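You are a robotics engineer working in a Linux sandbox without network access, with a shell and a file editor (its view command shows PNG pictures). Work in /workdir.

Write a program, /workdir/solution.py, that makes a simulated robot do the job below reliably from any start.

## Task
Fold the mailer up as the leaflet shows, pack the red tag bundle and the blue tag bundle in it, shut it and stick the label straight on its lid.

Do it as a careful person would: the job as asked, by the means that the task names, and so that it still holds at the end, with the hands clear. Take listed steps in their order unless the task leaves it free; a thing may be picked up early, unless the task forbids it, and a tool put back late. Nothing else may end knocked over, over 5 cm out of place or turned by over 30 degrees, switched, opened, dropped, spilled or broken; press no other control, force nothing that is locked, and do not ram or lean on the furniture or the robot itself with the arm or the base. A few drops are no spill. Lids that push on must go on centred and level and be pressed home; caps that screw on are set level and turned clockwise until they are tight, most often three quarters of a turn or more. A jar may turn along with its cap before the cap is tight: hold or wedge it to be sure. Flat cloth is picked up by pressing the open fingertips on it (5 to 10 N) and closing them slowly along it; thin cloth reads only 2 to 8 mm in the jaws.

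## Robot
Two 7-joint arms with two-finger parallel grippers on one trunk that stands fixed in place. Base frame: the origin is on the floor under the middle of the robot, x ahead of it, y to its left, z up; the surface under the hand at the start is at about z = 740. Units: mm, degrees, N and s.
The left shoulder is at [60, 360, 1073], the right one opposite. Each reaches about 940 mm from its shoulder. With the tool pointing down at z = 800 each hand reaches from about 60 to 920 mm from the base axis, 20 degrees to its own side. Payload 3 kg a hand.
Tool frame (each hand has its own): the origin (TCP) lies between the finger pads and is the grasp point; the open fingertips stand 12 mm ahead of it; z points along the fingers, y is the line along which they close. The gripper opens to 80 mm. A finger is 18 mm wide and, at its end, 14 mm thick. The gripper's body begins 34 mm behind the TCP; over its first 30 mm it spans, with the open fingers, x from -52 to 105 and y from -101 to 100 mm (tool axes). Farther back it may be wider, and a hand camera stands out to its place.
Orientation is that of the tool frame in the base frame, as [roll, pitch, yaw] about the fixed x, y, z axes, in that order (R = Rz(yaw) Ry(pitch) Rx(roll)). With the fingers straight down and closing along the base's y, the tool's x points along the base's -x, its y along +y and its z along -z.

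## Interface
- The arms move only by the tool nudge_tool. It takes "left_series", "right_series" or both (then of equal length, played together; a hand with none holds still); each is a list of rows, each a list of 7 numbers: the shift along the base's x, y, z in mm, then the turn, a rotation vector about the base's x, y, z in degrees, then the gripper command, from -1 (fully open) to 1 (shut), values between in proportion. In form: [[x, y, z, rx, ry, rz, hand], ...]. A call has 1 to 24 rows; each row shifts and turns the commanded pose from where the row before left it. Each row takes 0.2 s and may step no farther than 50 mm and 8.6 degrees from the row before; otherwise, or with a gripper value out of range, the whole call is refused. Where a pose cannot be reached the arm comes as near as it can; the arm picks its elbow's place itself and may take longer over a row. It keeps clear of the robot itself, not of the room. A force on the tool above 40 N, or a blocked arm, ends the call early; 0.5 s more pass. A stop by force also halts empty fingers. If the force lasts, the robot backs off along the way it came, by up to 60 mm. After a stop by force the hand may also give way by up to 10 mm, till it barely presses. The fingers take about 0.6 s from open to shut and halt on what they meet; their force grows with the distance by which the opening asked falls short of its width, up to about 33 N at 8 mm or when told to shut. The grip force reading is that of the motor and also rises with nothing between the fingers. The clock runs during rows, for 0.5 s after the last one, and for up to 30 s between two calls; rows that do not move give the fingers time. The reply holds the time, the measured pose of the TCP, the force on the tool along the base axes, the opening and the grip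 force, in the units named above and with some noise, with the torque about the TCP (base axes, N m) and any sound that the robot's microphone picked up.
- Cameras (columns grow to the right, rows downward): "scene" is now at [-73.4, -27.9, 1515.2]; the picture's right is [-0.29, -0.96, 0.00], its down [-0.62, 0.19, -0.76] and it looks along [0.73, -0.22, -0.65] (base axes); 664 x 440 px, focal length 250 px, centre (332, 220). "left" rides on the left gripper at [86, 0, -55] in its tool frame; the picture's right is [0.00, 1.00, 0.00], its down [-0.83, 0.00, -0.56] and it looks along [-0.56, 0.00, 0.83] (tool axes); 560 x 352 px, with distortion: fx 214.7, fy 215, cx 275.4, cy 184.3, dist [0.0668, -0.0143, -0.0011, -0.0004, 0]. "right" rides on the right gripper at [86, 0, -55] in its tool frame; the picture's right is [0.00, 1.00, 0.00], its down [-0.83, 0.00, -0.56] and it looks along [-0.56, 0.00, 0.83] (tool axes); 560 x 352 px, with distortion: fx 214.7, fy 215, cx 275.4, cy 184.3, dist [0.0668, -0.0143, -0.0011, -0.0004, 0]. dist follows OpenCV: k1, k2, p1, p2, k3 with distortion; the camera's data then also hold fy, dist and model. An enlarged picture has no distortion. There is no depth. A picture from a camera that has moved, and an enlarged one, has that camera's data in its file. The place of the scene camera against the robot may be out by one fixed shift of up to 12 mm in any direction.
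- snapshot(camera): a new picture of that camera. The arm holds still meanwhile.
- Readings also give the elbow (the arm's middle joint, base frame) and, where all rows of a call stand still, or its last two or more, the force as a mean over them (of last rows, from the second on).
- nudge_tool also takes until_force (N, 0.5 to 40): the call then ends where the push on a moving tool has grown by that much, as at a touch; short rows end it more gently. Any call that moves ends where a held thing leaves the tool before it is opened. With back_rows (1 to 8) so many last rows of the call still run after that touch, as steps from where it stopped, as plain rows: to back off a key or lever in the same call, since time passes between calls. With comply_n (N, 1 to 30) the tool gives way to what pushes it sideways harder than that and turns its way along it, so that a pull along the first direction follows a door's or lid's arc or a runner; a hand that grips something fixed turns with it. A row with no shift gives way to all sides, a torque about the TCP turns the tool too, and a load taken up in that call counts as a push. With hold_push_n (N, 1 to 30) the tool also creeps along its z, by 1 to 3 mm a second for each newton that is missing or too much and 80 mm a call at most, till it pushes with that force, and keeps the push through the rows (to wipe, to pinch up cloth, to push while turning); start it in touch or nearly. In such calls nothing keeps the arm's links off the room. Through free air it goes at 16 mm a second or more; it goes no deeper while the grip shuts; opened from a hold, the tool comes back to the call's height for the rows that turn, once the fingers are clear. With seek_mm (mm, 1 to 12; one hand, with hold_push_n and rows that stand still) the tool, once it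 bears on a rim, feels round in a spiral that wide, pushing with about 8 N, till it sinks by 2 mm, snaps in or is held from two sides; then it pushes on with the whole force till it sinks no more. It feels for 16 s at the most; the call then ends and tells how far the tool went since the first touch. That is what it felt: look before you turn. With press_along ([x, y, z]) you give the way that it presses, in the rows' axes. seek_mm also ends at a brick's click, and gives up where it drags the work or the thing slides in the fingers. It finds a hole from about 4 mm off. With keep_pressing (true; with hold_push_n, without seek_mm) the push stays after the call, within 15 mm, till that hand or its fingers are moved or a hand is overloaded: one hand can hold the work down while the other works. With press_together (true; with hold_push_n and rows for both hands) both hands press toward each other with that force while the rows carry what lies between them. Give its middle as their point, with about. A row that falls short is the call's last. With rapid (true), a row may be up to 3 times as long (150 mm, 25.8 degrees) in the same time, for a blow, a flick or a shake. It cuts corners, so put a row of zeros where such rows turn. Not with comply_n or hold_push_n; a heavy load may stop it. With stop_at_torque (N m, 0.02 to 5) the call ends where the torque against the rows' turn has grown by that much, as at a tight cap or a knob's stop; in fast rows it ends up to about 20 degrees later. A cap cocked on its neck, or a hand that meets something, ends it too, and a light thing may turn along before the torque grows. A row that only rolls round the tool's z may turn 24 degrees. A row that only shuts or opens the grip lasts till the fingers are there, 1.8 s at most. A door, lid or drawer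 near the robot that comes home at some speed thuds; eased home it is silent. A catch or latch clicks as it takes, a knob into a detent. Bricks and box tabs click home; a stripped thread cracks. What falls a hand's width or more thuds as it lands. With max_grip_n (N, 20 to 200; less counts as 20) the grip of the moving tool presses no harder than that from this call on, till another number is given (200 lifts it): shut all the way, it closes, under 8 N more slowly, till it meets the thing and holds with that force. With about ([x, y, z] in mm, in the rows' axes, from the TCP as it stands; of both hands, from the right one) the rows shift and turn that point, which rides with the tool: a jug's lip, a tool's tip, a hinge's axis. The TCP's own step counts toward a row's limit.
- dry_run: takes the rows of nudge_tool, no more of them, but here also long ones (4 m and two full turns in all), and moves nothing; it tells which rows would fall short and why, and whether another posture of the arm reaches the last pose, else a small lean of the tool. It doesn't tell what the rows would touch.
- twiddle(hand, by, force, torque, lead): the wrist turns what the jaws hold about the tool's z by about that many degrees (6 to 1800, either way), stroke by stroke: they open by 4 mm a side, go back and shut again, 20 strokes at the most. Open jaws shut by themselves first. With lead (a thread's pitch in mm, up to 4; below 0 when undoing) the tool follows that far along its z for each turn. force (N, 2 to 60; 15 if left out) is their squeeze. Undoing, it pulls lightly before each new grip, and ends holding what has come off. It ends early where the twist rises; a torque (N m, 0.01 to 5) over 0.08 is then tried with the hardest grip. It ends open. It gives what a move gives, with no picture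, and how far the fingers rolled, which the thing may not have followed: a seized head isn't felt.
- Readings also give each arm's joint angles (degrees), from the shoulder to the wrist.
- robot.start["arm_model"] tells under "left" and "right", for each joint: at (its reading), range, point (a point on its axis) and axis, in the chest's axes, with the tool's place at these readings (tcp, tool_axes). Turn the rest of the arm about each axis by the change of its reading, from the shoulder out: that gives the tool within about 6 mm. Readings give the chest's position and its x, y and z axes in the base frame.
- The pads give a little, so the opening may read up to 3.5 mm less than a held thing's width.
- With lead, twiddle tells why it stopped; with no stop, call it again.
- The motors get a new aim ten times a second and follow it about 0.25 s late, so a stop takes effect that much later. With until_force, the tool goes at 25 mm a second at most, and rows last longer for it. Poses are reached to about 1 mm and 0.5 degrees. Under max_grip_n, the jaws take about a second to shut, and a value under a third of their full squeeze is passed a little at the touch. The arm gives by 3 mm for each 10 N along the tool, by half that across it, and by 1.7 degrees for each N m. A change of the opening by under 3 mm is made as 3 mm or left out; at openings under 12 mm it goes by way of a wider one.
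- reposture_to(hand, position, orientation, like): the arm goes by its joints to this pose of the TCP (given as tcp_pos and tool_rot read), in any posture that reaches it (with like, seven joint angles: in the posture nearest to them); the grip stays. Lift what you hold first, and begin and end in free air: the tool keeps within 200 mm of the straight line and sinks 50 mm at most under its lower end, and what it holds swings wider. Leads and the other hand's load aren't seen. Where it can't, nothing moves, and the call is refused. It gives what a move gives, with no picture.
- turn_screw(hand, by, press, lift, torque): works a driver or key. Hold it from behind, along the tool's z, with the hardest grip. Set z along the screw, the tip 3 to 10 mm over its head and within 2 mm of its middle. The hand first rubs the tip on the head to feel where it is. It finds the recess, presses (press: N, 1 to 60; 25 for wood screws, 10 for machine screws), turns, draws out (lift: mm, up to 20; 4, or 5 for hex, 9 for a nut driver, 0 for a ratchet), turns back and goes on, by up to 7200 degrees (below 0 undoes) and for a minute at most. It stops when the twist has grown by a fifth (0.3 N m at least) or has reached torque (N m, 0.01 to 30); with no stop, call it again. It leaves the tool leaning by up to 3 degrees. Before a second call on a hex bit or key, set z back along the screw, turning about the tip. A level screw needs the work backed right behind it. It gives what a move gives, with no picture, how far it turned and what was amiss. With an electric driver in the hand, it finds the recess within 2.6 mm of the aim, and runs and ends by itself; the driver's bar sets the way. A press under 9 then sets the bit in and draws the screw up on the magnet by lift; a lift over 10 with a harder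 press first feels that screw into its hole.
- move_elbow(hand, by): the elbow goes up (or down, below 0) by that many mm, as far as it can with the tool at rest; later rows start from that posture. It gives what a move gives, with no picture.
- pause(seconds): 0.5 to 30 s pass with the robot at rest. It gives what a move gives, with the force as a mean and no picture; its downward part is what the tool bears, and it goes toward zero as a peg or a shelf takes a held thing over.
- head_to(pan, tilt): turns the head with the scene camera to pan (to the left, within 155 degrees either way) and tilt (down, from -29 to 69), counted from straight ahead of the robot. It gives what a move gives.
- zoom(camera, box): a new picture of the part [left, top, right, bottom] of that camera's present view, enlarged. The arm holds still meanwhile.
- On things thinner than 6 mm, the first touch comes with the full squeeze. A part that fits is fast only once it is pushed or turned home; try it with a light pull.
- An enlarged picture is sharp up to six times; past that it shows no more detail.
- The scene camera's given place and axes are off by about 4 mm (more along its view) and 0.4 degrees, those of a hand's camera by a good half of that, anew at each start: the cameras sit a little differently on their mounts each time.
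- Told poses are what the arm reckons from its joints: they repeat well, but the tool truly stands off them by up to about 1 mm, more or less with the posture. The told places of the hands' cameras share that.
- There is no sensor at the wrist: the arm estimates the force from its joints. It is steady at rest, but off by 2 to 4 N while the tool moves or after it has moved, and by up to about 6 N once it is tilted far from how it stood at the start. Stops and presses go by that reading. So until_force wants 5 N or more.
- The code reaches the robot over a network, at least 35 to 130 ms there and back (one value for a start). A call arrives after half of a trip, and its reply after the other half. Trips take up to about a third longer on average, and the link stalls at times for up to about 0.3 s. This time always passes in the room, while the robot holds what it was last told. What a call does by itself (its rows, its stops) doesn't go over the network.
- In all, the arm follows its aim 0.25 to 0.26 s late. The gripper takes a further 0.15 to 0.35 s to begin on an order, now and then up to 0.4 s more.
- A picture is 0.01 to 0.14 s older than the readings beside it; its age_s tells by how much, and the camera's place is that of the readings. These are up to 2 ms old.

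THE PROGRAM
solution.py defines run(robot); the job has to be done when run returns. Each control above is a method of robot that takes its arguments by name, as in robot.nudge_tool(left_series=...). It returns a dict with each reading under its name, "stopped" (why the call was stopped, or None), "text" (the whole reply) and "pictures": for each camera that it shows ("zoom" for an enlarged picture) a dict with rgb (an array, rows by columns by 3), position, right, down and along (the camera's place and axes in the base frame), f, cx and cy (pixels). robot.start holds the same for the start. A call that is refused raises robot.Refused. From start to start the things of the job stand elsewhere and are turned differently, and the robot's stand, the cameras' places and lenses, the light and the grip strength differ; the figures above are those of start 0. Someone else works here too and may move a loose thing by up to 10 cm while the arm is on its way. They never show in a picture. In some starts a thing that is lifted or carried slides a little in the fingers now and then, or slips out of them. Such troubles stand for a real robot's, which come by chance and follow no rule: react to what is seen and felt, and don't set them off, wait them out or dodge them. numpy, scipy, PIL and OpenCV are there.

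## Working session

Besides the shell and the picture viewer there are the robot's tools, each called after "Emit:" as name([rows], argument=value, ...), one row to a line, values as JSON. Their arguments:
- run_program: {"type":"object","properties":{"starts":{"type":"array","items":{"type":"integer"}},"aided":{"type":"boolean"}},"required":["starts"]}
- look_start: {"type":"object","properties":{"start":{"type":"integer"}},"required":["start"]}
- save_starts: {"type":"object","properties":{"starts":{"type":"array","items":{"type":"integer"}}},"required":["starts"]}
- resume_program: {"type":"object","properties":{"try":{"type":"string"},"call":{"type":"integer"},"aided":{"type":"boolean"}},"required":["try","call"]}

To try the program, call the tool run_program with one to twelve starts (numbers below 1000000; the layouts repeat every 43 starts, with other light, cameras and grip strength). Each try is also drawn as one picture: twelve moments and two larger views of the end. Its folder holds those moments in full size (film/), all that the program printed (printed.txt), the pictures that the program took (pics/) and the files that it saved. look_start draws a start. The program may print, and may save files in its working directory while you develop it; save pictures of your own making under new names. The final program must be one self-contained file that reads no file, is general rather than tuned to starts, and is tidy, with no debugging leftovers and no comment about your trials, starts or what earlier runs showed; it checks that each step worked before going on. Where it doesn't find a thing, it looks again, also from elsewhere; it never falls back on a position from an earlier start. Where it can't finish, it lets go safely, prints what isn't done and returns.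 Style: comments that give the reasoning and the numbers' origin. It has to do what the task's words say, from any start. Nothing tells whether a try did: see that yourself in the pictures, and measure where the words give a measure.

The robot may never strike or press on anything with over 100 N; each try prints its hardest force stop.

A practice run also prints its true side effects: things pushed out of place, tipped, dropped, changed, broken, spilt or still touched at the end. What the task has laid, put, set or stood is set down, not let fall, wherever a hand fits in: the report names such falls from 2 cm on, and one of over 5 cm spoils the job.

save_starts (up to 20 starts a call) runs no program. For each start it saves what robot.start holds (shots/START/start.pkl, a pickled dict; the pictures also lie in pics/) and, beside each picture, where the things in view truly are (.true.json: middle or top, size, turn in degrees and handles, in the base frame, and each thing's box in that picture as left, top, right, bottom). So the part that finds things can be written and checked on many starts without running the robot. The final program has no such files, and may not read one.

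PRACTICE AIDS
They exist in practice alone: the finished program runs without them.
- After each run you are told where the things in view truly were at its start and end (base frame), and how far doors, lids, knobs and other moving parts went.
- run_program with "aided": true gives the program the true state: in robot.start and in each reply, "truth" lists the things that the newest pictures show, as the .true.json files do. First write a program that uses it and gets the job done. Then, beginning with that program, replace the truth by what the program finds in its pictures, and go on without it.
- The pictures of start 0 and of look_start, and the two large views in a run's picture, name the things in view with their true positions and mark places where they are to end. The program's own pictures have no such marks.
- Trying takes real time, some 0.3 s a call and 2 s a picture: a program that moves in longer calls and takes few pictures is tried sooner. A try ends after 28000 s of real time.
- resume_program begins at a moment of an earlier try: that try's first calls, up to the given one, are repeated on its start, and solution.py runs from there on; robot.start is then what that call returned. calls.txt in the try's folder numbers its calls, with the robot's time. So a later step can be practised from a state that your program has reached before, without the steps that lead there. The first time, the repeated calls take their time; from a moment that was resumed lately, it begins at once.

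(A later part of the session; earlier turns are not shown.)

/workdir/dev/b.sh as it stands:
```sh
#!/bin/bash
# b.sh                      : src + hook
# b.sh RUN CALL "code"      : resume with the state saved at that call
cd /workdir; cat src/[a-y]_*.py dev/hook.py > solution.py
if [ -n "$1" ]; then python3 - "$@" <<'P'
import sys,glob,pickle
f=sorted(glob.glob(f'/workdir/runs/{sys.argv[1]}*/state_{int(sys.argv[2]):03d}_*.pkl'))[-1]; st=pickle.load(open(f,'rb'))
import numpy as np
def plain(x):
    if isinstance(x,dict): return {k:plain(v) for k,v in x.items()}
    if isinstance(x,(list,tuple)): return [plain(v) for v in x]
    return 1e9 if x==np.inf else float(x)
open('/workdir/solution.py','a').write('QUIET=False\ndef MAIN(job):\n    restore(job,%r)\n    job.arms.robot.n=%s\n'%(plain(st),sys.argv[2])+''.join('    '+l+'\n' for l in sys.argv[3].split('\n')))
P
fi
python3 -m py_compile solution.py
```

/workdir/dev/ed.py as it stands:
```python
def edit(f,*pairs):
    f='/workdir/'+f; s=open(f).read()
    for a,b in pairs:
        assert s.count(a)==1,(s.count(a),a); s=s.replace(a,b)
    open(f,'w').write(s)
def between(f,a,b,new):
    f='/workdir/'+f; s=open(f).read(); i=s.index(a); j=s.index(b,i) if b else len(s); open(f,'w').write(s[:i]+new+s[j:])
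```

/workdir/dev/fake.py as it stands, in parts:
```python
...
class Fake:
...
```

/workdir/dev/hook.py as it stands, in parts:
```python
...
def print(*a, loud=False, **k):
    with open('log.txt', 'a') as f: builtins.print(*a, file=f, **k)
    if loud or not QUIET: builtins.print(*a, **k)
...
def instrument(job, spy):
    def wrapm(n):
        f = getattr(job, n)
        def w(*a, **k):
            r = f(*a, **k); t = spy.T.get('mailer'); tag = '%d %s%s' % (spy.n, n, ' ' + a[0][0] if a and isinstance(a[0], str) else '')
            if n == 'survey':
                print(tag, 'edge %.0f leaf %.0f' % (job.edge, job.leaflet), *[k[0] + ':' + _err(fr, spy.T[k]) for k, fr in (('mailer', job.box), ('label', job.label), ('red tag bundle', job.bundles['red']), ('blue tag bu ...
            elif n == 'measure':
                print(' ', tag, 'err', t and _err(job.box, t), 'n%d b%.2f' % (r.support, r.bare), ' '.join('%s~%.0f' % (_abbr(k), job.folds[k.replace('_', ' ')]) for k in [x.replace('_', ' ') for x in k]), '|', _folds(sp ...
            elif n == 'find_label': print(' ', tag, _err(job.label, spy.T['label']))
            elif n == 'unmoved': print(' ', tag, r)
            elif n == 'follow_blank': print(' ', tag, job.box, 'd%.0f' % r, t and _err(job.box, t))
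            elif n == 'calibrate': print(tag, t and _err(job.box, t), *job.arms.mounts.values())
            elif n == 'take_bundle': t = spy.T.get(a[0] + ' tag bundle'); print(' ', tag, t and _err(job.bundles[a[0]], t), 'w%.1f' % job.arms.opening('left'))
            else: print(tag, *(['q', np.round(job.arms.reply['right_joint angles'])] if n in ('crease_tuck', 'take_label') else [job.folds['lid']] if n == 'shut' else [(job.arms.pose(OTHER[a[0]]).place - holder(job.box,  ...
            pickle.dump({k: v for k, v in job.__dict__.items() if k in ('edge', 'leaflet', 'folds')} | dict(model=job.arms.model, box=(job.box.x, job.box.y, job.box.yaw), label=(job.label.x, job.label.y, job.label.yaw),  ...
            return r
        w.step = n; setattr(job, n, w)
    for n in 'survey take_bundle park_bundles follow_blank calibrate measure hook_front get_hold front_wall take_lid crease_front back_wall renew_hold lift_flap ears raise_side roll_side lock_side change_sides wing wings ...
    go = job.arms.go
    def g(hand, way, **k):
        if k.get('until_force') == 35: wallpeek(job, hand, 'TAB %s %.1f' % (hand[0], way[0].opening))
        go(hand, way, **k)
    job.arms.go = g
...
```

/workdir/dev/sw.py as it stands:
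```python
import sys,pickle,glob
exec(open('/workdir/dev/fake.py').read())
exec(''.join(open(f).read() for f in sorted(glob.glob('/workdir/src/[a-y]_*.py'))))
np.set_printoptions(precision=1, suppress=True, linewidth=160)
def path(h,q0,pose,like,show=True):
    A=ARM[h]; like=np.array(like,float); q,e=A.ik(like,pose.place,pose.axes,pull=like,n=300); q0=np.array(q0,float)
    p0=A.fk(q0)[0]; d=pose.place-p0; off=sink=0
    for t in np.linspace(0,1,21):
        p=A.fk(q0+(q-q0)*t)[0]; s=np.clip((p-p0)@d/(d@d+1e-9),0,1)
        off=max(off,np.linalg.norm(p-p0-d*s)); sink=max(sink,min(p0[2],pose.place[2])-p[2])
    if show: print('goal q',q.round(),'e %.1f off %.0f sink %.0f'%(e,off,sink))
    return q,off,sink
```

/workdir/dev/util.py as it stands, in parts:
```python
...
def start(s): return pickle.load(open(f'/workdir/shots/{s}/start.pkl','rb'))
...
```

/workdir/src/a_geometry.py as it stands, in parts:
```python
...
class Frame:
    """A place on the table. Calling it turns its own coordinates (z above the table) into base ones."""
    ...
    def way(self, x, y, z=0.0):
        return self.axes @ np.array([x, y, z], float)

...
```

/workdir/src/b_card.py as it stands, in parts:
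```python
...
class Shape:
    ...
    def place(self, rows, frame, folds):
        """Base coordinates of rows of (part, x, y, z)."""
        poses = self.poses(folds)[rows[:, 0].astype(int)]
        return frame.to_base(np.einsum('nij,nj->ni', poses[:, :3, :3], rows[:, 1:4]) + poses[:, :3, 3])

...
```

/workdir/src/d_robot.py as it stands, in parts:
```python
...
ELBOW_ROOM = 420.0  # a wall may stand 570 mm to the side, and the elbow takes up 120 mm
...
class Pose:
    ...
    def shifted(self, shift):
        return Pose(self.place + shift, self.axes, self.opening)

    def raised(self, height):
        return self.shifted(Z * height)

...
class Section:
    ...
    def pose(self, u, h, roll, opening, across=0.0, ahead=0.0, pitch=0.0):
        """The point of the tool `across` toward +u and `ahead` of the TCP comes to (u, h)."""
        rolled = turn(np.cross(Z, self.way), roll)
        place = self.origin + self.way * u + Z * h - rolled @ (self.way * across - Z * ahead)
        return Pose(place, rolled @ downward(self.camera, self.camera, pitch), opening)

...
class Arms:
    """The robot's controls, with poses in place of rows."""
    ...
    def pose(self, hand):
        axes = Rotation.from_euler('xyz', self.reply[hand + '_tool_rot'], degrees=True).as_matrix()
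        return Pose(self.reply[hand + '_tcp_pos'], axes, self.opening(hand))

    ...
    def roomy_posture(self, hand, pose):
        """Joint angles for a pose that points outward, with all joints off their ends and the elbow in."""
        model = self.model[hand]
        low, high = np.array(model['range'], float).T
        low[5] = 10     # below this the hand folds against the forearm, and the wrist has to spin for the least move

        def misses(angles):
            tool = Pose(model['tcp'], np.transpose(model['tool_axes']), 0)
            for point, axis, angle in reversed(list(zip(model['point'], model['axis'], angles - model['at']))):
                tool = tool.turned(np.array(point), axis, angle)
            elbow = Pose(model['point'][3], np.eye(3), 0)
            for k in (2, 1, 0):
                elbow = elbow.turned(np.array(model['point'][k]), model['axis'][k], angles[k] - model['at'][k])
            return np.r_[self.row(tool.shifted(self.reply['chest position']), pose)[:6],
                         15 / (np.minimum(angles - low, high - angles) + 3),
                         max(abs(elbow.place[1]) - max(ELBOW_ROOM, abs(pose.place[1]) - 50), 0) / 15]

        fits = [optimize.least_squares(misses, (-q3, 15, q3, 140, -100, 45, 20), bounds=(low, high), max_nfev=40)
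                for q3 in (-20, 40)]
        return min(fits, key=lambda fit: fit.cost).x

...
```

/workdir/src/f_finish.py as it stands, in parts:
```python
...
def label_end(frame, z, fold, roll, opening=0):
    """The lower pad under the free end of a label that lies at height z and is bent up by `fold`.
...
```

Emit:
resume_program(try="runs/156_start37", call=290, aided=true)

```text
start 37: the program ran to its end; ended at 651 s after 14 calls; force stops 0; side effects: order label is still touched; picture: runs/160_start37/film.png
truly, at the start (base frame, mm): mailer middle [568.0, -24.0, 741.0], turned -107.0 degrees; red tag bundle middle [760.0, 146.0, 748.0], turned -170.0 degrees; mailer inside top [572.0, -25.0, 743.0], turned -107.0 degrees; blue tag bundle middle [622.0, 377.0, 748.0], turned -140.0 degrees; label middle [598.0, -354.0, 815.0], turned -58.0 degrees; label feeder middle [632.0, -332.0, 777.0], turned -58.0 degrees; mailer left inner wall middle [622.0, 148.0, 741.0], turned to 0.0 degrees (shut 90.0, open 0.0); mailer left wall top middle [612.0, 118.0, 741.0], turned to 0.0 degrees (shut 90.0, open 0.0); mailer left front ear middle [523.0, 104.0, 741.0], turned to -0.0 degrees (shut 90.0, open 0.0); mailer left outer wall middle [603.0, 88.0, 741.0], turned to -0.0 degrees (shut 90.0, open 0.0); mailer right back ear middle [614.0, -152.0, 741.0], turned to 0.0 degrees (shut 90.0, open 0.0); mailer right inner wall middle [515.0, -196.0, 741.0], turned to 0.0 degrees (shut 90.0, open 0.0); mailer right lid wing middle [696.0, -166.0, 741.0], turned to 0.0 degrees (shut 90.0, open 0.0); mailer right wall top middle [524.0, -166.0, 741.0], turned to 0.0 degrees (shut 90.0, open 0.0); mailer right outer wall middle [534.0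, -136.0, 741.0], turned to -0.0 degrees (shut 90.0, open 0.0); mailer left back ear middle [678.0, 56.0, 741.0], turned to 0.0 degrees (shut 90.0, open 0.0)
truly, at the end (base frame, mm): label middle [591.0, -358.0, 867.0], turned -58.0 degrees; label feeder middle [632.0, -332.0, 777.0], turned -58.0 degrees; mailer right wall top middle [574.0, -138.0, 799.0], turned to 89.5 degrees (shut 90.0, open 0.0); mailer right outer wall middle [573.0, -141.0, 770.0], turned to 89.5 degrees (shut 90.0, open 0.0); head plate middle [640.0, 497.0, 758.0], turned 0.0 degrees; mailer lid middle [602.0, -57.0, 796.0], turned to 91.5 degrees (shut 90.0, open 0.0); plate rest middle [640.0, 536.0, 746.0], turned -90.0 degrees; stripper plate middle [640.0, 575.0, 756.0], turned 0.0 degrees; hole punch middle [585.0, 670.0, 770.0], turned -90.0 degrees; hole punch middle [630.0, 670.0, 770.0], turned -90.0 degrees; mailer front wall middle [549.0, -40.0, 770.0], turned to 89.4 degrees (shut 90.0, open 0.0); hole punch middle [675.0, 670.0, 770.0], turned -90.0 degrees; punch block middle [675.0, 670.0, 762.0], turned -90.0 degrees; stop pin middle [720.0, 670.0, 788.0], turned -90.0 degrees; mailer left lid wing middle [626.0, 16.0, 776.0], turned to 88.9 degrees (shut 90.0, open 0.0); mailer left wall top middle [628.0, 24.0, 799.0], turned to 90.2 degrees (shut 90.0, open 0.0)
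truly, parts that move: mailer left inner wall turns from 90 (shut) to 0 (open) degrees: 0 at the start, 0 to 89 on the way, 89 at the end; mailer left wall top turns from 90 (shut) to 0 (open) degrees: 0 at the start, 0 to 90.2 on the way, 90.2 at the end; mailer left front ear turns from 90 (shut) to 0 (open) degrees: -0 at the start, -0 to -0 on the way, -0 at the end; mailer left outer wall turns from 90 (shut) to 0 (open) degrees: -0 at the start, -0 to 89.5 on the way, 89.5 at the end; mailer right back ear turns from 90 (shut) to 0 (open) degrees: 0 at the start, 0 to 0 on the way, 0 at the end; mailer right inner wall turns from 90 (shut) to 0 (open) degrees: 0 at the start, 0 to 0 on the way, 0 at the end; mailer right lid wing turns from 90 (shut) to 0 (open) degrees: 0 at the start, 0 to 88.9 on the way, 88.9 at the end; mailer right wall top turns from 90 (shut) to 0 (open) degrees: 0 at the start, 0 to 89.5 on the way, 89.5 at the end
  E r 291 repos [  24. -355. 1398.] [ -4. -21.   2. 147.   1.  54.  -2.] [ 470. -370. 1030.]
  E r 292 nudge [ 176. -360. 1378.] [  2.   6.  -3. 132.   0.  42. -91.] [ 581. -369.  940.]
  E r 294 repos [  24. -355. 1398.] [ -3. -21.   2. 147.   1.  54.  -2.] [ 470. -370. 1030.]
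  294 find_label -1.2,0.6,-0.2
  E r 295 repos [ 193. -402. 1368.] [ -40.   12.   41.  144. -126.   37.    6.] [ 563. -378.  879.]
   !297 row 3 (right hand): the arm was blocked (forearm on something outside);  [ 233. -431. 1341.]
  E r 297 nudge [ 233. -431. 1341.] [ -39.   22.   40.  143. -132.   46.    9.] [ 564. -377.  830.]
   !298 right hand out of reach, approached as far as the arm can: row 1
  E r 298 move_ [ 234. -402. 1346.] [ -26.   20.   27.  142. -132.   43.   12.] [ 564. -377.  830.]
  E r 299 nudge [ 238. -405. 1343.] [ -26.   20.   27.  142. -132.   42.   13.] [ 563. -378.  824.]
  E r 300 nudge [ 232. -395. 1348.] [ -24.   19.   28.  138. -125.   40.    6.] [ 596. -357.  855.]
  E r 301 nudge [ 231. -398. 1349.] [ -25.   19.   27.  141. -130.   41.   11.] [ 574. -371.  841.]
  E r 302 nudge [ 207. -385. 1363.] [ -25.   14.   28.  140. -123.   37.    5.] [ 588. -362.  881.]
  E r 303 nudge [ 179. -375. 1377.] [ -26.    7.   27.  143. -121.   33.    4.] [ 574. -370.  906.]
304 take_label q [ -26.    7.   27.  143. -121.   33.    4.] elbow (-431, 297)
```

```bash
cd /workdir; python3 - <<'E'
import sys; sys.path.insert(0,'/workdir/dev')
from ed import *
edit('src/d_robot.py',("max(abs(elbow.place[1]) - max(ELBOW_ROOM, abs(pose.place[1]) - 50), 0) / 15]","max(abs(elbow.place[1]) - room, 0) / 15]"),
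("        low[5] = 10 ","        room = max(ELBOW_ROOM, abs(pose.place[1]) - 40) - 50       # the elbow drifts out as the hand goes down\n        low[5] = 10 "))
E
cat > /tmp/a.py <<'E'
exec(open('/workdir/dev/sw.py').read())
L=pickle.load(open('/workdir/dev/labels.pkl','rb')); Y3=pickle.load(open('/workdir/dev/lay3.pkl','rb'))
F=Fake(); F.start['chest position']=np.array([0,0,1073.]); a=Arms(F)
for s in range(43):
    lab=Frame(*L[s]); P=label_end(lab,75,-15,30,60).shifted(lab.way(0,-25)); q=a.roomy_posture('right',P.raised(35)); e=ARM['right'].fk(q)[2][3][1]
    q2,err=ARM['right'].ik(q,P.place,P.axes); e2=ARM['right'].fk(q2)[2][3][1]; wall=Y3[s]['yp']-1067
    if e2-wall<190 or q[5]<32 or q2[4]<-145: print(s,L[s],'wall',wall,q.round().astype(int).tolist(),round(e),'->',q2.round().astype(int).tolist(),round(e2),'room',round(e2-wall-139),'%.1f'%err)
E
python3 /tmp/a.py
```

```text
6 (405, -515, -73) wall -670 [-82, -12, 63, 168, -152, 32, 41] -321 -> [-91, 6, 65, 168, -152, 46, 28] -429 room 102 0.0
16 (579, -456, -55) wall -670 [-12, 12, -1, 142, -153, 28, 25] -391 -> [-12, 18, 0, 141, -156, 33, 29] -397 room 134 0.0
20 (637, -421, -64) wall -620 [-2, 18, -4, 135, -127, 31, 12] -371 -> [-2, 23, -3, 133, -130, 33, 17] -371 room 110 0.0
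24 (559, -483, -64) wall -620 [-32, 11, 16, 146, -143, 33, 18] -411 -> [-31, 17, 17, 145, -146, 38, 21] -427 room 54 0.0
27 (439, -499, -62) wall -670 [45, -9, -72, 165, -158, 37, 21] -431 -> [44, 12, -60, 162, -164, 38, 49] -336 room 195 8.9
29 (725, -357, -51) wall -620 [-4, 28, 2, 118, -130, 24, 5] -371 -> [-4, 32, 3, 116, -134, 26, 10] -373 room 108 0.0
35 (618, -477, -61) wall -620 [-19, 17, 5, 136, -142, 29, 16] -408 -> [-19, 22, 6, 134, -145, 32, 20] -415 room 66 0.0
36 (563, -539, -69) wall -670 [-61, 16, 39, 144, -142, 35, 10] -464 -> [-60, 23, 37, 143, -145, 41, 11] -493 room 38 0.0
```

```bash
cd /workdir; dev/b.sh 156_start20 185 "job.take_tuck('right'); job.inspect_side('left'); trace_all(job,('right',))
job.back_ear('left'); job.front_ear('left')"
```

```text
(no output)
```

Emit:
resume_program(try="runs/156_start20", call=185, aided=true)

```text
start 20: the program ran to its end; ended at 408 s after 28 calls; force stops 0; side effects: order box flap is still touched; picture: runs/161_start20/film.png
truly, at the start (base frame, mm): mailer middle [573.0, -86.0, 741.0], turned 36.0 degrees; red tag bundle middle [493.0, 199.0, 748.0], turned -7.0 degrees; mailer inside top [571.0, -83.0, 743.0], turned 36.0 degrees; blue tag bundle middle [580.0, 300.0, 748.0], turned -168.0 degrees; label middle [637.0, -421.0, 815.0], turned -64.0 degrees; mailer left inner wall middle [428.0, -193.0, 741.0], turned to 0.0 degrees (shut 90.0, open 0.0); mailer left front ear middle [534.0, -216.0, 741.0], turned to -0.0 degrees (shut 90.0, open 0.0); mailer left wall top middle [453.0, -174.0, 741.0], turned to 0.0 degrees (shut 90.0, open 0.0); mailer left outer wall middle [479.0, -156.0, 741.0], turned to -0.0 degrees (shut 90.0, open 0.0); mailer right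 lid wing middle [555.0, 104.0, 741.0], turned to 0.0 degrees (shut 90.0, open 0.0); mailer tuck flap middle [431.0, 108.0, 741.0], turned to -0.0 degrees (shut 90.0, open 0.0); mailer left back ear middle [438.0, -85.0, 741.0], turned to 0.0 degrees (shut 90.0, open 0.0); mailer front wall middle [622.0, -153.0, 741.0], turned to 0.0 degrees (shut 90.0, open 0.0); mailer lid middle [477.0, 45.0, 741.0], turned to -0.0 degrees (shut 90.0, open 0.0); head plate middle [590.0, 447.0, 758.0], turned 0.0 degrees; mailer right back ear middle [613.0, 43.0, 741.0], turned to 0.0 degrees (shut 90.0, open 0.0)
truly, at the end (base frame, mm): mailer middle [597.0, -53.0, 742.0], turned -108.0 degrees; red tag bundle middle [445.0, 379.0, 748.0], turned -90.0 degrees; mailer inside top [600.0, -54.0, 743.0], turned -108.0 degrees; blue tag bundle middle [444.0, 488.0, 748.0], turned 90.0 degrees; label middle [637.0, -421.0, 815.0], turned -64.0 degrees; mailer tuck flap middle [643.0, -68.0, 928.0], turned to -1.8 degrees (shut 90.0, open 0.0); mailer left lid wing middle [677.0, 24.0, 852.0], turned to -1.2 degrees (shut 90.0, open 0.0); mailer left front ear middle [594.0, 38.0, 769.0], turned to 88.6 degrees (shut 90.0, open 0.0); mailer left back ear middle [654.0, 24.0, 769.0], turned to 77.0 degrees (shut 90.0, open 0.0); mailer right lid wing middle [617.0, -162.0, 852.0], turned to -1.3 degrees (shut 90.0, open 0.0); mailer lid middle [646.0, -69.0, 851.0], turned to 4.0 degrees (shut 90.0, open 0.0); mailer front wall middle [545.0, -36.0, 770.0], turned to 90.1 degrees (shut 90.0, open 0.0); mailer left outer wall middle [632.0, 59.0, 742.0], turned to 0.5 degrees (shut 90.0, open 0.0); mailer left wall top middle [642.0, 89.0, 742.0], turned to 1.0 degrees (shut 90.0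, open 0.0); mailer back wall middle [648.0, -69.0, 770.0], turned to 89.0 degrees (shut 90.0, open 0.0); mailer left inner wall middle [652.0, 119.0, 743.0], turned to 1.1 degrees (shut 90.0, open 0.0)
truly, parts that move: mailer left inner wall turns from 90 (shut) to 0 (open) degrees: 0 at the start, 0 to 1.1 on the way, 1.1 at the end; mailer left front ear turns from 90 (shut) to 0 (open) degrees: -0 at the start, -58.5 to 155.1 on the way, 88.6 at the end; mailer left wall top turns from 90 (shut) to 0 (open) degrees: 0 at the start, 0 to 1 on the way, 1 at the end; mailer left outer wall turns from 90 (shut) to 0 (open) degrees: -0 at the start, -0 to 0.5 on the way, 0.5 at the end; mailer right lid wing turns from 90 (shut) to 0 (open) degrees: 0 at the start, -1.3 to 0 on the way, -1.3 at the end; mailer tuck flap turns from 90 (shut) to 0 (open) degrees: -0 at the start, -17.2 to 9.2 on the way, -1.8 at the end; mailer left back ear turns from 90 (shut) to 0 (open) degrees: 0 at the start, -1.3 to 133.4 on the way, 77 at the end; mailer front wall turns from 90 (shut) to 0 (open) degrees: 0 at the start, 0 to 157.3 on the way, 90.1 at the end
  188 unmoved r True
189 take_tuck r
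  191 measure l err -2.3,-1.1,0.0 n173 b0.00  | LFE=-28 L=4 RBE=90 RWT=91
  > t01s l [-190.8   25.5  198.2] e[0. 0. 0.] F[-0.9  0.  -0.8] w55.8 r [ 45.7  49.7 204.1] e[-1.2 -0.3  2.3] F[0.7 0.5 2.9] w2.9 
       BW=91 L=3 RBE=90 RFE=90 RIW=88 ROW=90 RWT=91 @-2.6,-0.1,0.0 t2
  > t02m l [-189.5   24.6   77.2] e[ 1.  -0.4 -0.7] F[-1.7 -0.   0.9] w79.8 r [ 45.9  49.5 204.1] e[-0.9 -0.4  2.3] F[0.6 0.2 3.9] w2.9 
       LFE=-28 L=3 RBE=90 RWT=91 @-2.9,0.8,0.0 t2
  > t03m l [-131.3   24.4   32.4] e[-0.7 -0.6 -0.5] F[-1.9  1.2  0.3] w79.8 r [ 45.9  50.  203.9] e[-1.   0.1  2.1] F[2.5 0.5 3.4] w2.9 
       BW=91 FW=88 LFE=-28 L=3 @-1.9,1.1,0.0 t1
  > t04m l [-49.7  19.6  46.4] e[1.  0.1 0.5] F[-0.4 -1.3 -0.2] w29.9 r [ 46.6  50.  203.9] e[-0.2  0.   2.1] F[2.3 0.6 2.7] w2.9 
       BW=91 FW=88 LBE=133 LFE=-28 L=4 RIW=88 @-1.6,3.4,0.0 t1
  > t05m l [-77.7 -28.7 137.3] e[0.2 0.4 0.6] F[-0.1  0.7 -0.3] w72.2 r [ 46.1  49.9 203.7] e[-0.8 -0.   1.9] F[2.3 0.6 1.8] w2.9 
       BW=91 FW=88 LBE=77 LFE=-28 L=4 RWT=91 TF=-3 @-2.2,5.3,0.0 t0
  > t06m l [-118.4  -61.7   38.8] e[ 0.4  1.4 -0.5] F[-0.7 -0.4  0.6] w76.2 r [ 46.3  49.8 203.7] e[-0.6 -0.2  1.9] F[ 1.1 -0.3  3.5] w2.9 
       FW=88 LBE=77 LFE=-28 L=4 RWT=91 TF=-3 @-2.2,5.3,0.0 t0
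  > t07m l [-118.6  -61.8   39.3] e[0.2 1.3 0. ] F[-0.6  1.1  1.2] w2.9 r [ 46.3  49.7 203.8] e[-0.6 -0.3  2. ] F[ 2.4 -0.5  3.1] w2.9 
       FW=89 LBE=77 LFE=-15 L=3 RWT=91 @-1.3,2.4,1.0 t0
  > t08m l [-74.2 -18.2  39. ] e[ 0.   0.8 -0.2] F[-1.3  0.  -0.3] w24.0 r [ 46.8  50.  203.7] e[-0.1  0.1  1.9] F[3.2 0.7 2.7] w2.9 
       BW=89 FW=90 LBE=77 LFE=94 L=5 TF=-3 @-1.3,2.4,0.0 t0
  > t09m l [-40.1 -25.3  39.2] e[ 0.6  0.8 -0. ] F[-0.2  1.1  0.4] w23.8 r [ 46.5  49.9 203.7] e[-0.3 -0.   1.9] F[3.  0.5 3.4] w2.9 
       BW=89 FW=90 LBE=77 LFE=155 L=5 RIW=88 TF=-3 @-2.2,2.1,0.0 t0
  > t10m l [-79.6 -19.6 110.9] e[ 0.   0.2 -0.4] F[ 0.1  0.3 -0.4] w23.8 r [ 46.5  49.9 203.7] e[-0.3 -0.   1.9] F[4.1 0.4 3.9] w2.9 
       BW=89 FW=90 LBE=77 LFE=89 L=4 @-1.9,1.1,0.0 t0
```

```bash
cd /workdir; sed -i 's/ lift_flap ears / lift_flap ears /' dev/hook.py; dev/b.sh
```

```text
(no output)
```

Emit:
run_program(starts=[27,49,16,42,40,12], aided=true)

```text
start 27: the program ran to its end; ended at 730 s after 379 calls; force stops 5, the hardest at 40 N; side effects: none; picture: runs/162_start27/film.png
truly, at the start (base frame, mm): mailer middle [488.0, -134.0, 741.0], turned 76.0 degrees; red tag bundle middle [499.0, 140.0, 748.0], turned 61.0 degrees; mailer inside top [484.0, -133.0, 743.0], turned 76.0 degrees; blue tag bundle middle [663.0, 161.0, 748.0], turned -44.0 degrees; label middle [439.0, -499.0, 815.0], turned -62.0 degrees; mailer left outer wall middle [459.0, -248.0, 741.0], turned to -0.0 degrees (shut 90.0, open 0.0); mailer left wall top middle [451.0, -279.0, 741.0], turned to 0.0 degrees (shut 90.0, open 0.0); mailer left inner wall middle [443.0, -309.0, 741.0], turned to 0.0 degrees (shut 90.0, open 0.0); mailer left front ear middle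 [539.0, -260.0, 741.0], turned to -0.0 degrees (shut 90.0, open 0.0); mailer left back ear middle [382.0, -219.0, 741.0], turned to 0.0 degrees (shut 90.0, open 0.0); mailer front wall middle [567.0, -155.0, 741.0], turned to 0.0 degrees (shut 90.0, open 0.0); label feeder middle [475.0, -480.0, 777.0], turned -62.0 degrees; mailer back wall middle [408.0, -114.0, 741.0], turned to -0.0 degrees (shut 90.0, open 0.0); mailer left lid wing middle [304.0, -188.0, 741.0], turned to 0.0 degrees (shut 90.0, open 0.0); mailer right inner wall middle [533.0, 40.0, 741.0], turned to 0.0 degrees (shut 90.0, open 0.0); mailer right wall top middle [525.0, 10.0, 741.0], turned to 0.0 degrees (shut 90.0, open 0.0)
truly, at the end (base frame, mm): mailer middle [461.0, -55.0, 741.0], turned -109.0 degrees; red tag bundle middle [456.0, -85.0, 751.0], turned 160.0 degrees; mailer inside top [465.0, -57.0, 743.0], turned -109.0 degrees; blue tag bundle middle [476.0, -28.0, 751.0], turned -19.0 degrees; label middle [452.0, -77.0, 798.0], turned -110.0 degrees; hole punch middle [480.0, 570.0, 770.0], turned -90.0 degrees; hole punch middle [525.0, 570.0, 770.0], turned -90.0 degrees; stripper plate middle [490.0, 475.0, 756.0], turned 0.0 degrees; label feeder middle [475.0, -480.0, 777.0], turned -62.0 degrees; stop pin middle [570.0, 570.0, 788.0], turned -90.0 degrees; head plate middle [490.0, 397.0, 758.0], turned 0.0 degrees; plate rest middle [490.0, 436.0, 746.0], turned -90.0 degrees; punch block middle [525.0, 570.0, 762.0], turned -90.0 degrees; stop pin middle [615.0, 570.0, 788.0], turned -90.0 degrees; mailer right wall top middle [433.0, -136.0, 799.0], turned to 89.7 degrees (shut 90.0, open 0.0); mailer right back ear middle [461.0, -146.0, 768.0], turned to 89.5 degrees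 (shut 90.0, open 0.0)
truly, parts that move: mailer left outer wall turns from 90 (shut) to 0 (open) degrees: -0 at the start, -5.6 to 90.4 on the way, 89.5 at the end; mailer left wall top turns from 90 (shut) to 0 (open) degrees: 0 at the start, -1.7 to 99.4 on the way, 89.6 at the end; mailer left inner wall turns from 90 (shut) to 0 (open) degrees: 0 at the start, -1.4 to 110.8 on the way, 89.7 at the end; mailer left front ear turns from 90 (shut) to 0 (open) degrees: -0 at the start, -66.7 to 151.8 on the way, 89.5 at the end; mailer left back ear turns from 90 (shut) to 0 (open) degrees: 0 at the start, -1.2 to 133.4 on the way, 89.5 at the end; mailer front wall turns from 90 (shut) to 0 (open) degrees: 0 at the start, 0 to 159.8 on the way, 89.4 at the end; mailer back wall turns from 90 (shut) to 0 (open) degrees: -0 at the start, -0 to 91.3 on the way, 91 at the end; mailer left lid wing turns from 90 (shut) to 0 (open) degrees: 0 at the start, -1.3 to 157.3 on the way, 88.9 at the end
   !65 row 14 (left hand): F passed its limit at 40 N (the readings are from after the stop); 
   !76 row 3 (left hand): F passed its limit at 40 N (the readings are from after the stop); 
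   !77 row 7 (left hand): F passed its limit at 40 N (the readings are from after the stop); 
   !78 row 8 (left hand): F passed its limit at 40 N (the readings are from after the stop); 
   !334 row 3 (left hand): F passed its limit at 40 N (the readings are from after the stop); 
END lid 91.5 label 22.8,-1.6,-0.7 [796.0, 800.0]

start 49: the program ran to its end; ended at 567 s after 290 calls; force stops 3, the hardest at 40 N; side effects: order pack is still touched; picture: runs/162_start49/film.png
truly, at the start (base frame, mm): mailer middle [514.0, -87.0, 741.0], turned 114.0 degrees; red tag bundle middle [412.0, 218.0, 748.0], turned 177.0 degrees; mailer inside top [510.0, -89.0, 743.0], turned 114.0 degrees; blue tag bundle middle [592.0, 102.0, 748.0], turned 129.0 degrees; label middle [405.0, -515.0, 815.0], turned -73.0 degrees; label feeder middle [444.0, -503.0, 777.0], turned -73.0 degrees; mailer right wall top middle [453.0, 49.0, 741.0], turned to 0.0 degrees (shut 90.0, open 0.0); mailer right inner wall middle [440.0, 77.0, 741.0], turned to 0.0 degrees (shut 90.0, open 0.0); mailer left inner wall middle [588.0, -251.0, 741.0], turned to 0.0 degrees (shut 90.0, open 0.0); mailer left back ear middle [485.0, -219.0, 741.0], turned to 0.0 degrees (shut 90.0, open 0.0); mailer right outer wall middle [466.0, 20.0, 741.0], turned to -0.0 degrees (shut 90.0, open 0.0); mailer right front ear middle [544.0, 45.0, 741.0], turned to -0.0 degrees (shut 90.0, open 0.0); mailer left wall top middle [575.0, -223.0, 741.0], turned to 0.0 degrees (shut 90.0, open 0.0); mailer left lid wing middle [405.0, -243.0, 741.0], turned to 0.0 degrees (shut 90.0, open 0.0); mailer left outer wall middle [562.0, -194.0, 741.0], turned to -0.0 degrees (shut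 90.0, open 0.0); mailer right back ear middle [396.0, -21.0, 741.0], turned to 0.0 degrees (shut 90.0, open 0.0)
truly, at the end (base frame, mm): mailer middle [602.0, -113.0, 741.0], turned -87.0 degrees; red tag bundle middle [477.0, -61.0, 829.0], turned 160.0 degrees; mailer inside top [606.0, -113.0, 743.0], turned -87.0 degrees; blue tag bundle middle [657.0, 341.0, 748.0], turned 180.0 degrees; label middle [405.0, -515.0, 815.0], turned -73.0 degrees; mailer front wall middle [548.0, -115.0, 770.0], turned to 89.8 degrees (shut 90.0, open 0.0); mailer left front ear middle [567.0, -29.0, 769.0], turned to 89.5 degrees (shut 90.0, open 0.0); mailer left wall top middle [597.0, -28.0, 799.0], turned to 89.9 degrees (shut 90.0, open 0.0); mailer left inner wall middle [598.0, -31.0, 771.0], turned to 89.4 degrees (shut 90.0, open 0.0); mailer left outer wall middle [597.0, -24.0, 770.0], turned to 89.5 degrees (shut 90.0, open 0.0); mailer left back ear middle [627.0, -26.0, 768.0], turned to 89.5 degrees (shut 90.0, open 0.0); mailer left lid wing middle [643.0, -33.0, 855.0], turned to 87.2 degrees (shut 90.0, open 0.0); mailer right front ear middle [576.0, -199.0, 769.0], turned to 89.5 degrees (shut 90.0, open 0.0); mailer right wall top middle [606.0, -198.0, 799.0], turned to 90.3 degrees (shut 90.0, open 0.0); mailer right inner wall middle [606.0, -194.0, 770.0], turned to 89.0 degrees (shut 90.0, open 0.0); mailer back wall middle [655.0, -110.0, 770.0], turned to 90.8 degrees (shut 90.0, open 0.0)
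truly, parts that move: mailer right wall top turns from 90 (shut) to 0 (open) degrees: 0 at the start, -1.4 to 98.7 on the way, 90.3 at the end; mailer right inner wall turns from 90 (shut) to 0 (open) degrees: 0 at the start, -1.1 to 100.2 on the way, 89 at the end; mailer left inner wall turns from 90 (shut) to 0 (open) degrees: 0 at the start, -1.3 to 111.3 on the way, 89.4 at the end; mailer left back ear turns from 90 (shut) to 0 (open) degrees: 0 at the start, -1.3 to 130.4 on the way, 89.5 at the end; mailer right outer wall turns from 90 (shut) to 0 (open) degrees: -0 at the start, -4.6 to 90.4 on the way, 89.5 at the end; mailer right front ear turns from 90 (shut) to 0 (open) degrees: -0 at the start, -73.3 to 150.4 on the way, 89.5 at the end; mailer left wall top turns from 90 (shut) to 0 (open) degrees: 0 at the start, -1.7 to 99.2 on the way, 89.9 at the end; mailer left lid wing turns from 90 (shut) to 0 (open) degrees: 0 at the start, -1.3 to 155.6 on the way, 87.2 at the end
   !65 row 10 (right hand): F passed its limit at 40 N (the readings are from after the stop); 
   !230 row 6 (left hand): F passed its limit at 40 N (the readings are from after the stop); 
   !231 row 4 (left hand): F passed its limit at 40 N (the readings are from after the stop); 
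TROUBLE 287 the mailer is not as it should be by now [('fill', 939), ('pack', 914), ('measure', 793)]
left [ 29.9 -86.8  98. ] [-0.9 -0.9 -0.7] 38.9 [ 31.  25.  15. 124. -12.  32.  35.]
right [323.8  39.3 290. ] [ 0.1 -1.1  1.3] 50.0 [ -4. -21.   2. 147.   1.  54.  -2.]

start 16: the program ran to its end; ended at 667 s after 317 calls; force stops 0; side effects: none; picture: runs/162_start16/film.png
truly, at the start (base frame, mm): mailer middle [454.0, -128.0, 741.0], turned -113.0 degrees; red tag bundle middle [639.0, 157.0, 748.0], turned -139.0 degrees; mailer inside top [458.0, -129.0, 743.0], turned -113.0 degrees; blue tag bundle middle [460.0, 121.0, 748.0], turned -161.0 degrees; label middle [579.0, -456.0, 815.0], turned -55.0 degrees; mailer left inner wall middle [524.0, 38.0, 741.0], turned to 0.0 degrees (shut 90.0, open 0.0); mailer left wall top middle [512.0, 9.0, 741.0], turned to 0.0 degrees (shut 90.0, open 0.0); label feeder middle [612.0, -432.0, 777.0], turned -55.0 degrees; mailer left outer wall middle [500.0, -20.0, 741.0], turned to -0.0 degrees (shut 90.0, open 0.0); mailer left front ear middle [422.0, 4.0, 741.0], turned to -0.0 degrees (shut 90.0, open 0.0); mailer left back ear middle [571.0, -59.0, 741.0], turned to 0.0 degrees (shut 90.0, open 0.0); mailer right lid wing middle [567.0, -282.0, 741.0], turned to 0.0 degrees (shut 90.0, open 0.0); mailer right back ear middle [486.0, -259.0, 741.0], turned to 0.0 degrees (shut 90.0, open 0.0); mailer right inner wall middle [384.0, -294.0, 741.0], turned to 0.0 degrees (shut 90.0, open 0.0); mailer right wall top middle [396.0, -265.0, 741.0], turned to 0.0 degrees (shut 90.0, open 0.0); head plate middle [540.0, 397.0, 758.0], turned 0.0 degrees
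truly, at the end (base frame, mm): mailer middle [576.0, -60.0, 741.0], turned -111.0 degrees; red tag bundle middle [569.0, -90.0, 751.0], turned -20.0 degrees; mailer inside top [579.0, -61.0, 743.0], turned -111.0 degrees; blue tag bundle middle [590.0, -35.0, 751.0], turned -18.0 degrees; label middle [570.0, -78.0, 798.0], turned -111.0 degrees; hole punch middle [485.0, 570.0, 770.0], turned -90.0 degrees; hole punch middle [530.0, 570.0, 770.0], turned -90.0 degrees; stripper plate middle [540.0, 475.0, 756.0], turned 0.0 degrees; hole punch middle [575.0, 570.0, 770.0], turned -90.0 degrees; head plate middle [540.0, 397.0, 758.0], turned 0.0 degrees; plate rest middle [540.0, 436.0, 746.0], turned -90.0 degrees; label feeder middle [612.0, -432.0, 777.0], turned -55.0 degrees; stop pin middle [620.0, 570.0, 788.0], turned -90.0 degrees; punch block middle [575.0, 570.0, 762.0], turned -90.0 degrees; stop pin middle [665.0, 570.0, 788.0], turned -90.0 degrees; mailer right wall top middle [545.0, -139.0, 799.0], turned to 89.3 degrees (shut 90.0, open 0.0)
truly, parts that move: mailer left inner wall turns from 90 (shut) to 0 (open) degrees: 0 at the start, -1 to 99.3 on the way, 89.2 at the end; mailer left wall top turns from 90 (shut) to 0 (open) degrees: 0 at the start, -1.4 to 99.1 on the way, 90.1 at the end; mailer left outer wall turns from 90 (shut) to 0 (open) degrees: -0 at the start, -6.1 to 90.5 on the way, 89.5 at the end; mailer left front ear turns from 90 (shut) to 0 (open) degrees: -0 at the start, -67.9 to 154 on the way, 89.5 at the end; mailer left back ear turns from 90 (shut) to 0 (open) degrees: 0 at the start, -1.1 to 134.8 on the way, 89.5 at the end; mailer right lid wing turns from 90 (shut) to 0 (open) degrees: 0 at the start, -1.4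 to 154.3 on the way, 88.9 at the end; mailer right back ear turns from 90 (shut) to 0 (open) degrees: 0 at the start, -7.5 to 125.8 on the way, 89.5 at the end; mailer right inner wall turns from 90 (shut) to 0 (open) degrees: 0 at the start, -0.8 to 103.1 on the way, 90 at the end
END lid 91.5 label 19.0,0.9,0.0 [797.0, 800.0]

start 42: the program ran to its end; ended at 731 s after 360 calls; force stops 2, the hardest at 40 N; side effects: none; picture: runs/162_start42/film.png
truly, at the start (base frame, mm): mailer middle [466.0, -177.0, 741.0], turned -30.0 degrees; red tag bundle middle [552.0, 198.0, 748.0], turned -15.0 degrees; mailer inside top [468.0, -173.0, 743.0], turned -30.0 degrees; blue tag bundle middle [406.0, 190.0, 748.0], turned -63.0 degrees; label middle [420.0, -399.0, 815.0], turned -106.0 degrees; label feeder middle [459.0, -410.0, 777.0], turned -106.0 degrees; mailer front wall middle [425.0, -247.0, 741.0], turned to 0.0 degrees (shut 90.0, open 0.0); mailer right front ear middle [519.0, -301.0, 741.0], turned to -0.0 degrees (shut 90.0, open 0.0); mailer right outer wall middle [567.0, -236.0, 741.0], turned to -0.0 degrees (shut 90.0, open 0.0); mailer right wall top middle [595.0, -252.0, 741.0], turned to 0.0 degrees (shut 90.0, open 0.0); mailer left front ear middle [331.0, -192.0, 741.0], turned to -0.0 degrees (shut 90.0, open 0.0); mailer tuck flap middle [588.0, 31.0, 741.0], turned to -0.0 degrees (shut 90.0, open 0.0); mailer right inner wall middle [622.0, -268.0, 741.0], turned to 0.0 degrees (shut 90.0, open 0.0); mailer back wall middle [508.0, -105.0, 741.0], turned to -0.0 degrees (shut 90.0, open 0.0); mailer left outer wall middle [365.0, -117.0, 741.0], turned to -0.0 degrees (shut 90.0, open 0.0); mailer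 right back ear middle [601.0, -161.0, 741.0], turned to 0.0 degrees (shut 90.0, open 0.0)
truly, at the end (base frame, mm): mailer middle [606.0, -57.0, 741.0], turned -111.0 degrees; red tag bundle middle [600.0, -87.0, 751.0], turned -20.0 degrees; mailer inside top [610.0, -59.0, 743.0], turned -111.0 degrees; blue tag bundle middle [621.0, -32.0, 751.0], turned -21.0 degrees; label middle [599.0, -79.0, 798.0], turned -111.0 degrees; label feeder middle [459.0, -410.0, 777.0], turned -106.0 degrees; head plate middle [540.0, 497.0, 758.0], turned 0.0 degrees; plate rest middle [540.0, 536.0, 746.0], turned -90.0 degrees; stripper plate middle [540.0, 575.0, 756.0], turned 0.0 degrees; mailer right wall top middle [577.0, -137.0, 799.0], turned to 88.9 degrees (shut 90.0, open 0.0); punch block middle [575.0, 670.0, 762.0], turned -90.0 degrees; mailer right outer wall middle [575.0, -140.0, 770.0], turned to 89.5 degrees (shut 90.0, open 0.0); mailer right front ear middle [548.0, -126.0, 769.0], turned to 89.5 degrees (shut 90.0, open 0.0); mailer right lid wing middle [580.0, -130.0, 775.0], turned to 88.9 degrees (shut 90.0, open 0.0); mailer right inner wall middle [578.0, -134.0, 771.0], turned to 90.3 degrees (shut 90.0, open 0.0); mailer right back ear middle [605.0, -147.0, 768.0], turned to 89.5 degrees (shut 90.0, open 0.0)
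truly, parts that move: mailer front wall turns from 90 (shut) to 0 (open) degrees: 0 at the start, 0 to 160.8 on the way, 89.4 at the end; mailer right front ear turns from 90 (shut) to 0 (open) degrees: -0 at the start, -71.4 to 149.2 on the way, 89.5 at the end; mailer right outer wall turns from 90 (shut) to 0 (open) degrees: -0 at the start, -5 to 90.4 on the way, 89.5 at the end; mailer right wall top turns from 90 (shut) to 0 (open) degrees: 0 at the start, -2 to 98.7 on the way, 88.9 at the end; mailer left front ear turns from 90 (shut) to 0 (open) degrees: -0 at the start, -71.4 to 151.4 on the way, 89.5 at the end; mailer tuck flap turns from 90 (shut) to 0 (open) degrees: -0 at the start, -15.4 to 116 on the way, 88 at the end; mailer right inner wall turns from 90 (shut) to 0 (open) degrees: 0 at the start, -1.6 to 99.7 on the way, 90.3 at the end; mailer back wall turns from 90 (shut) to 0 (open) degrees: -0 at the start, -0 to 91.3 on the way, 91 at the end
   !61 row 20 (left hand): the arm was blocked (hand on something outside);  [ 277. -288. 1306.]
   !227 row 8 (left hand): F passed its limit at 40 N (the readings are from after the stop); 
END lid 91.5 label 23.4,0.3,-0.4 [796.0, 800.0]

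start 40: the program ran to its end; ended at 753 s after 351 calls; force stops 3, the hardest at 40 N; side effects: none; picture: runs/162_start40/film.png
truly, at the start (base frame, mm): mailer middle [467.0, -119.0, 741.0], turned -80.0 degrees; red tag bundle middle [501.0, 184.0, 748.0], turned -70.0 degrees; mailer inside top [471.0, -118.0, 743.0], turned -80.0 degrees; blue tag bundle middle [618.0, 142.0, 748.0], turned 135.0 degrees; label middle [606.0, -386.0, 815.0], turned -109.0 degrees; label feeder middle [645.0, -400.0, 777.0], turned -109.0 degrees; mailer right back ear middle [566.0, -211.0, 741.0], turned to 0.0 degrees (shut 90.0, open 0.0); mailer right inner wall middle [499.0, -296.0, 741.0], turned to 0.0 degrees (shut 90.0, open 0.0); mailer right wall top middle [493.0, -265.0, 741.0], turned to 0.0 degrees (shut 90.0, open 0.0); mailer left inner wall middle [435.0, 58.0, 741.0], turned to 0.0 degrees (shut 90.0, open 0.0); mailer right outer wall middle [488.0, -234.0, 741.0], turned to -0.0 degrees (shut 90.0, open 0.0); mailer left back ear middle [527.0, 3.0, 741.0], turned to 0.0 degrees (shut 90.0, open 0.0); mailer left lid wing middle [611.0, 7.0, 741.0], turned to 0.0 degrees (shut 90.0, open 0.0); mailer right lid wing middle [646.0, -186.0, 741.0], turned to 0.0 degrees (shut 90.0, open 0.0); mailer left wall top middle [440.0, 28.0, 741.0], turned to 0.0 degrees (shut 90.0, open 0.0); mailer left outer wall middle [446.0, -4.0, 741.0], turned to -0.0 degrees (shut 90.0, open 0.0)
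truly, at the end (base frame, mm): mailer middle [471.0, -53.0, 741.0], turned -111.0 degrees; red tag bundle middle [465.0, -82.0, 751.0], turned -22.0 degrees; blue tag bundle middle [486.0, -26.0, 751.0], turned 159.0 degrees; label middle [465.0, -62.0, 798.0], turned -97.0 degrees; hole punch middle [480.0, 570.0, 770.0], turned -90.0 degrees; hole punch middle [435.0, 570.0, 770.0], turned -90.0 degrees; hole punch middle [525.0, 570.0, 770.0], turned -90.0 degrees; stripper plate middle [490.0, 475.0, 756.0], turned 0.0 degrees; stop pin middle [570.0, 570.0, 788.0], turned -90.0 degrees; head plate middle [490.0, 397.0, 758.0], turned 0.0 degrees; plate rest middle [490.0, 436.0, 746.0], turned -90.0 degrees; punch block middle [525.0, 570.0, 762.0], turned -90.0 degrees; stop pin middle [615.0, 570.0, 788.0], turned -90.0 degrees; label feeder middle [644.0, -400.0, 777.0], turned -110.0 degrees; mailer right wall top middle [441.0, -132.0, 799.0], turned to 89.6 degrees (shut 90.0, open 0.0); mailer right outer wall middle [439.0, -135.0, 770.0], turned to 89.5 degrees (shut 90.0, open 0.0)
truly, parts that move: mailer right back ear turns from 90 (shut) to 0 (open) degrees: 0 at the start, -6.7 to 130.3 on the way, 89.5 at the end; mailer right inner wall turns from 90 (shut) to 0 (open) degrees: 0 at the start, -1.9 to 101.2 on the way, 89.7 at the end; mailer right wall top turns from 90 (shut) to 0 (open) degrees: 0 at the start, -2.3 to 98.3 on the way, 89.6 at the end; mailer left inner wall turns from 90 (shut) to 0 (open) degrees: 0 at the start, -2.3 to 111.6 on the way, 89.6 at the end; mailer right outer wall turns from 90 (shut) to 0 (open) degrees: -0 at the start, -5.4 to 90.4 on the way, 89.5 at the end; mailer left back ear turns from 90 (shut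) to 0 (open) degrees: 0 at the start, -1.3 to 131.7 on the way, 89.5 at the end; mailer left lid wing turns from 90 (shut) to 0 (open) degrees: 0 at the start, -1.5 to 163 on the way, 90.7 at the end; mailer right lid wing turns from 90 (shut) to 0 (open) degrees: 0 at the start, -1.3 to 157.6 on the way, 88.9 at the end
   !187 row 8 (left hand): F passed its limit at 40 N (the readings are from after the stop); 
   !192 row 3 (left hand): F passed its limit at 40 N (the readings are from after the stop); 
   !321 row 8 (right hand): F passed its limit at 40 N (the readings are from after the stop); 
TROUBLE 348 the label does not lie straight in its place [('smooth_label', 1619)]
left [-485.4 -193.6  289.8] [ 0.3 -0.8 -0.5] 75.8 [-18. -18.   3. 145.   1.  53. -16.]
right [296.3 112.9 290.4] [1.6 1.3 0.6] 55.8 [ -4. -21.   2. 147.   1.  54.  -2.]

start 12: the program ran to its end; ended at 702 s after 343 calls; force stops 0; side effects: none; picture: runs/162_start12/film.png
truly, at the start (base frame, mm): mailer middle [640.0, -126.0, 741.0], turned -131.0 degrees; red tag bundle middle [571.0, 217.0, 748.0], turned 125.0 degrees; mailer inside top [643.0, -129.0, 743.0], turned -131.0 degrees; blue tag bundle middle [614.0, 116.0, 748.0], turned 2.0 degrees; label middle [730.0, -439.0, 815.0], turned -91.0 degrees; mailer right inner wall middle [523.0, -263.0, 741.0], turned to 0.0 degrees (shut 90.0, open 0.0); mailer right wall top middle [543.0, -239.0, 741.0], turned to 0.0 degrees (shut 90.0, open 0.0); mailer right outer wall middle [564.0, -215.0, 741.0], turned to -0.0 degrees (shut 90.0, open 0.0); mailer right front ear middle [508.0, -156.0, 741.0], turned to -0.0 degrees (shut 90.0, open 0.0); mailer left front ear middle [649.0, 9.0, 741.0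], turned to -0.0 degrees (shut 90.0, open 0.0); mailer right back ear middle [631.0, -261.0, 741.0], turned to 0.0 degrees (shut 90.0, open 0.0); mailer front wall middle [578.0, -73.0, 741.0], turned to 0.0 degrees (shut 90.0, open 0.0); mailer right lid wing middle [701.0, -307.0, 741.0], turned to 0.0 degrees (shut 90.0, open 0.0); mailer left outer wall middle [716.0, -37.0, 741.0], turned to -0.0 degrees (shut 90.0, open 0.0); mailer left wall top middle [737.0, -13.0, 741.0], turned to 0.0 degrees (shut 90.0, open 0.0); mailer left inner wall middle [757.0, 10.0, 741.0], turned to 0.0 degrees (shut 90.0, open 0.0)
truly, at the end (base frame, mm): mailer middle [607.0, -63.0, 741.0], turned -110.0 degrees; red tag bundle middle [602.0, -92.0, 751.0], turned 159.0 degrees; mailer inside top [611.0, -64.0, 743.0], turned -110.0 degrees; blue tag bundle middle [623.0, -37.0, 751.0], turned -20.0 degrees; label middle [730.0, -439.0, 815.0], turned -91.0 degrees; label feeder middle [771.0, -440.0, 777.0], turned -91.0 degrees; mailer right back ear middle [606.0, -153.0, 768.0], turned to 89.5 degrees (shut 90.0, open 0.0); mailer right wall top middle [578.0, -143.0, 799.0], turned to 89.6 degrees (shut 90.0, open 0.0); mailer right outer wall middle [577.0, -146.0, 770.0], turned to 89.5 degrees (shut 90.0, open 0.0); hole punch middle [635.0, 620.0, 770.0], turned -90.0 degrees; mailer right inner wall middle [579.0, -140.0, 771.0], turned to 89.7 degrees (shut 90.0, open 0.0); mailer right lid wing middle [582.0, -136.0, 775.0], turned to 88.9 degrees (shut 90.0, open 0.0); head plate middle [690.0, 447.0, 758.0], turned 0.0 degrees; mailer right front ear middle [549.0, -133.0, 769.0], turned to 89.5 degrees (shut 90.0, open 0.0); stripper plate middle [690.0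, 525.0, 756.0], turned 0.0 degrees; hole punch middle [680.0, 620.0, 770.0], turned -90.0 degrees
truly, parts that move: mailer right inner wall turns from 90 (shut) to 0 (open) degrees: 0 at the start, -2 to 100.6 on the way, 89.7 at the end; mailer right wall top turns from 90 (shut) to 0 (open) degrees: 0 at the start, -2.5 to 95.9 on the way, 89.6 at the end; mailer right outer wall turns from 90 (shut) to 0 (open) degrees: -0 at the start, -5.7 to 90.4 on the way, 89.5 at the end; mailer right front ear turns from 90 (shut) to 0 (open) degrees: -0 at the start, -69.7 to 148.4 on the way, 89.5 at the end; mailer left front ear turns from 90 (shut) to 0 (open) degrees: -0 at the start, -69.7 to 148.5 on the way, 89.5 at the end; mailer right back ear turns from 90 (shut) to 0 (open) degrees: 0 at the start, -7.6 to 131.9 on the way, 89.5 at the end; mailer front wall turns from 90 (shut) to 0 (open) degrees: 0 at the start, 0 to 160.3 on the way, 89.4 at the end; mailer right lid wing turns from 90 (shut) to 0 (open) degrees: 0 at the start, -1.3 to 157.6 on the way, 88.9 at the end
   !100 right hand out of reach, approached as far as the arm can: row 1
TROUBLE 340 the label does not come off the feeder [('take_label', 1571)]
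left [-451.4 -316.1  290. ] [-1.1 -0.7  0.9] 75.5 [-18. -18.   3. 145.   1.  53. -16.]
right [323.3 206.5 138.8] [-1.6 -1.   0.5] 79.9 [ -4.  28.   5. 115. -84.  48.  -8.]
```

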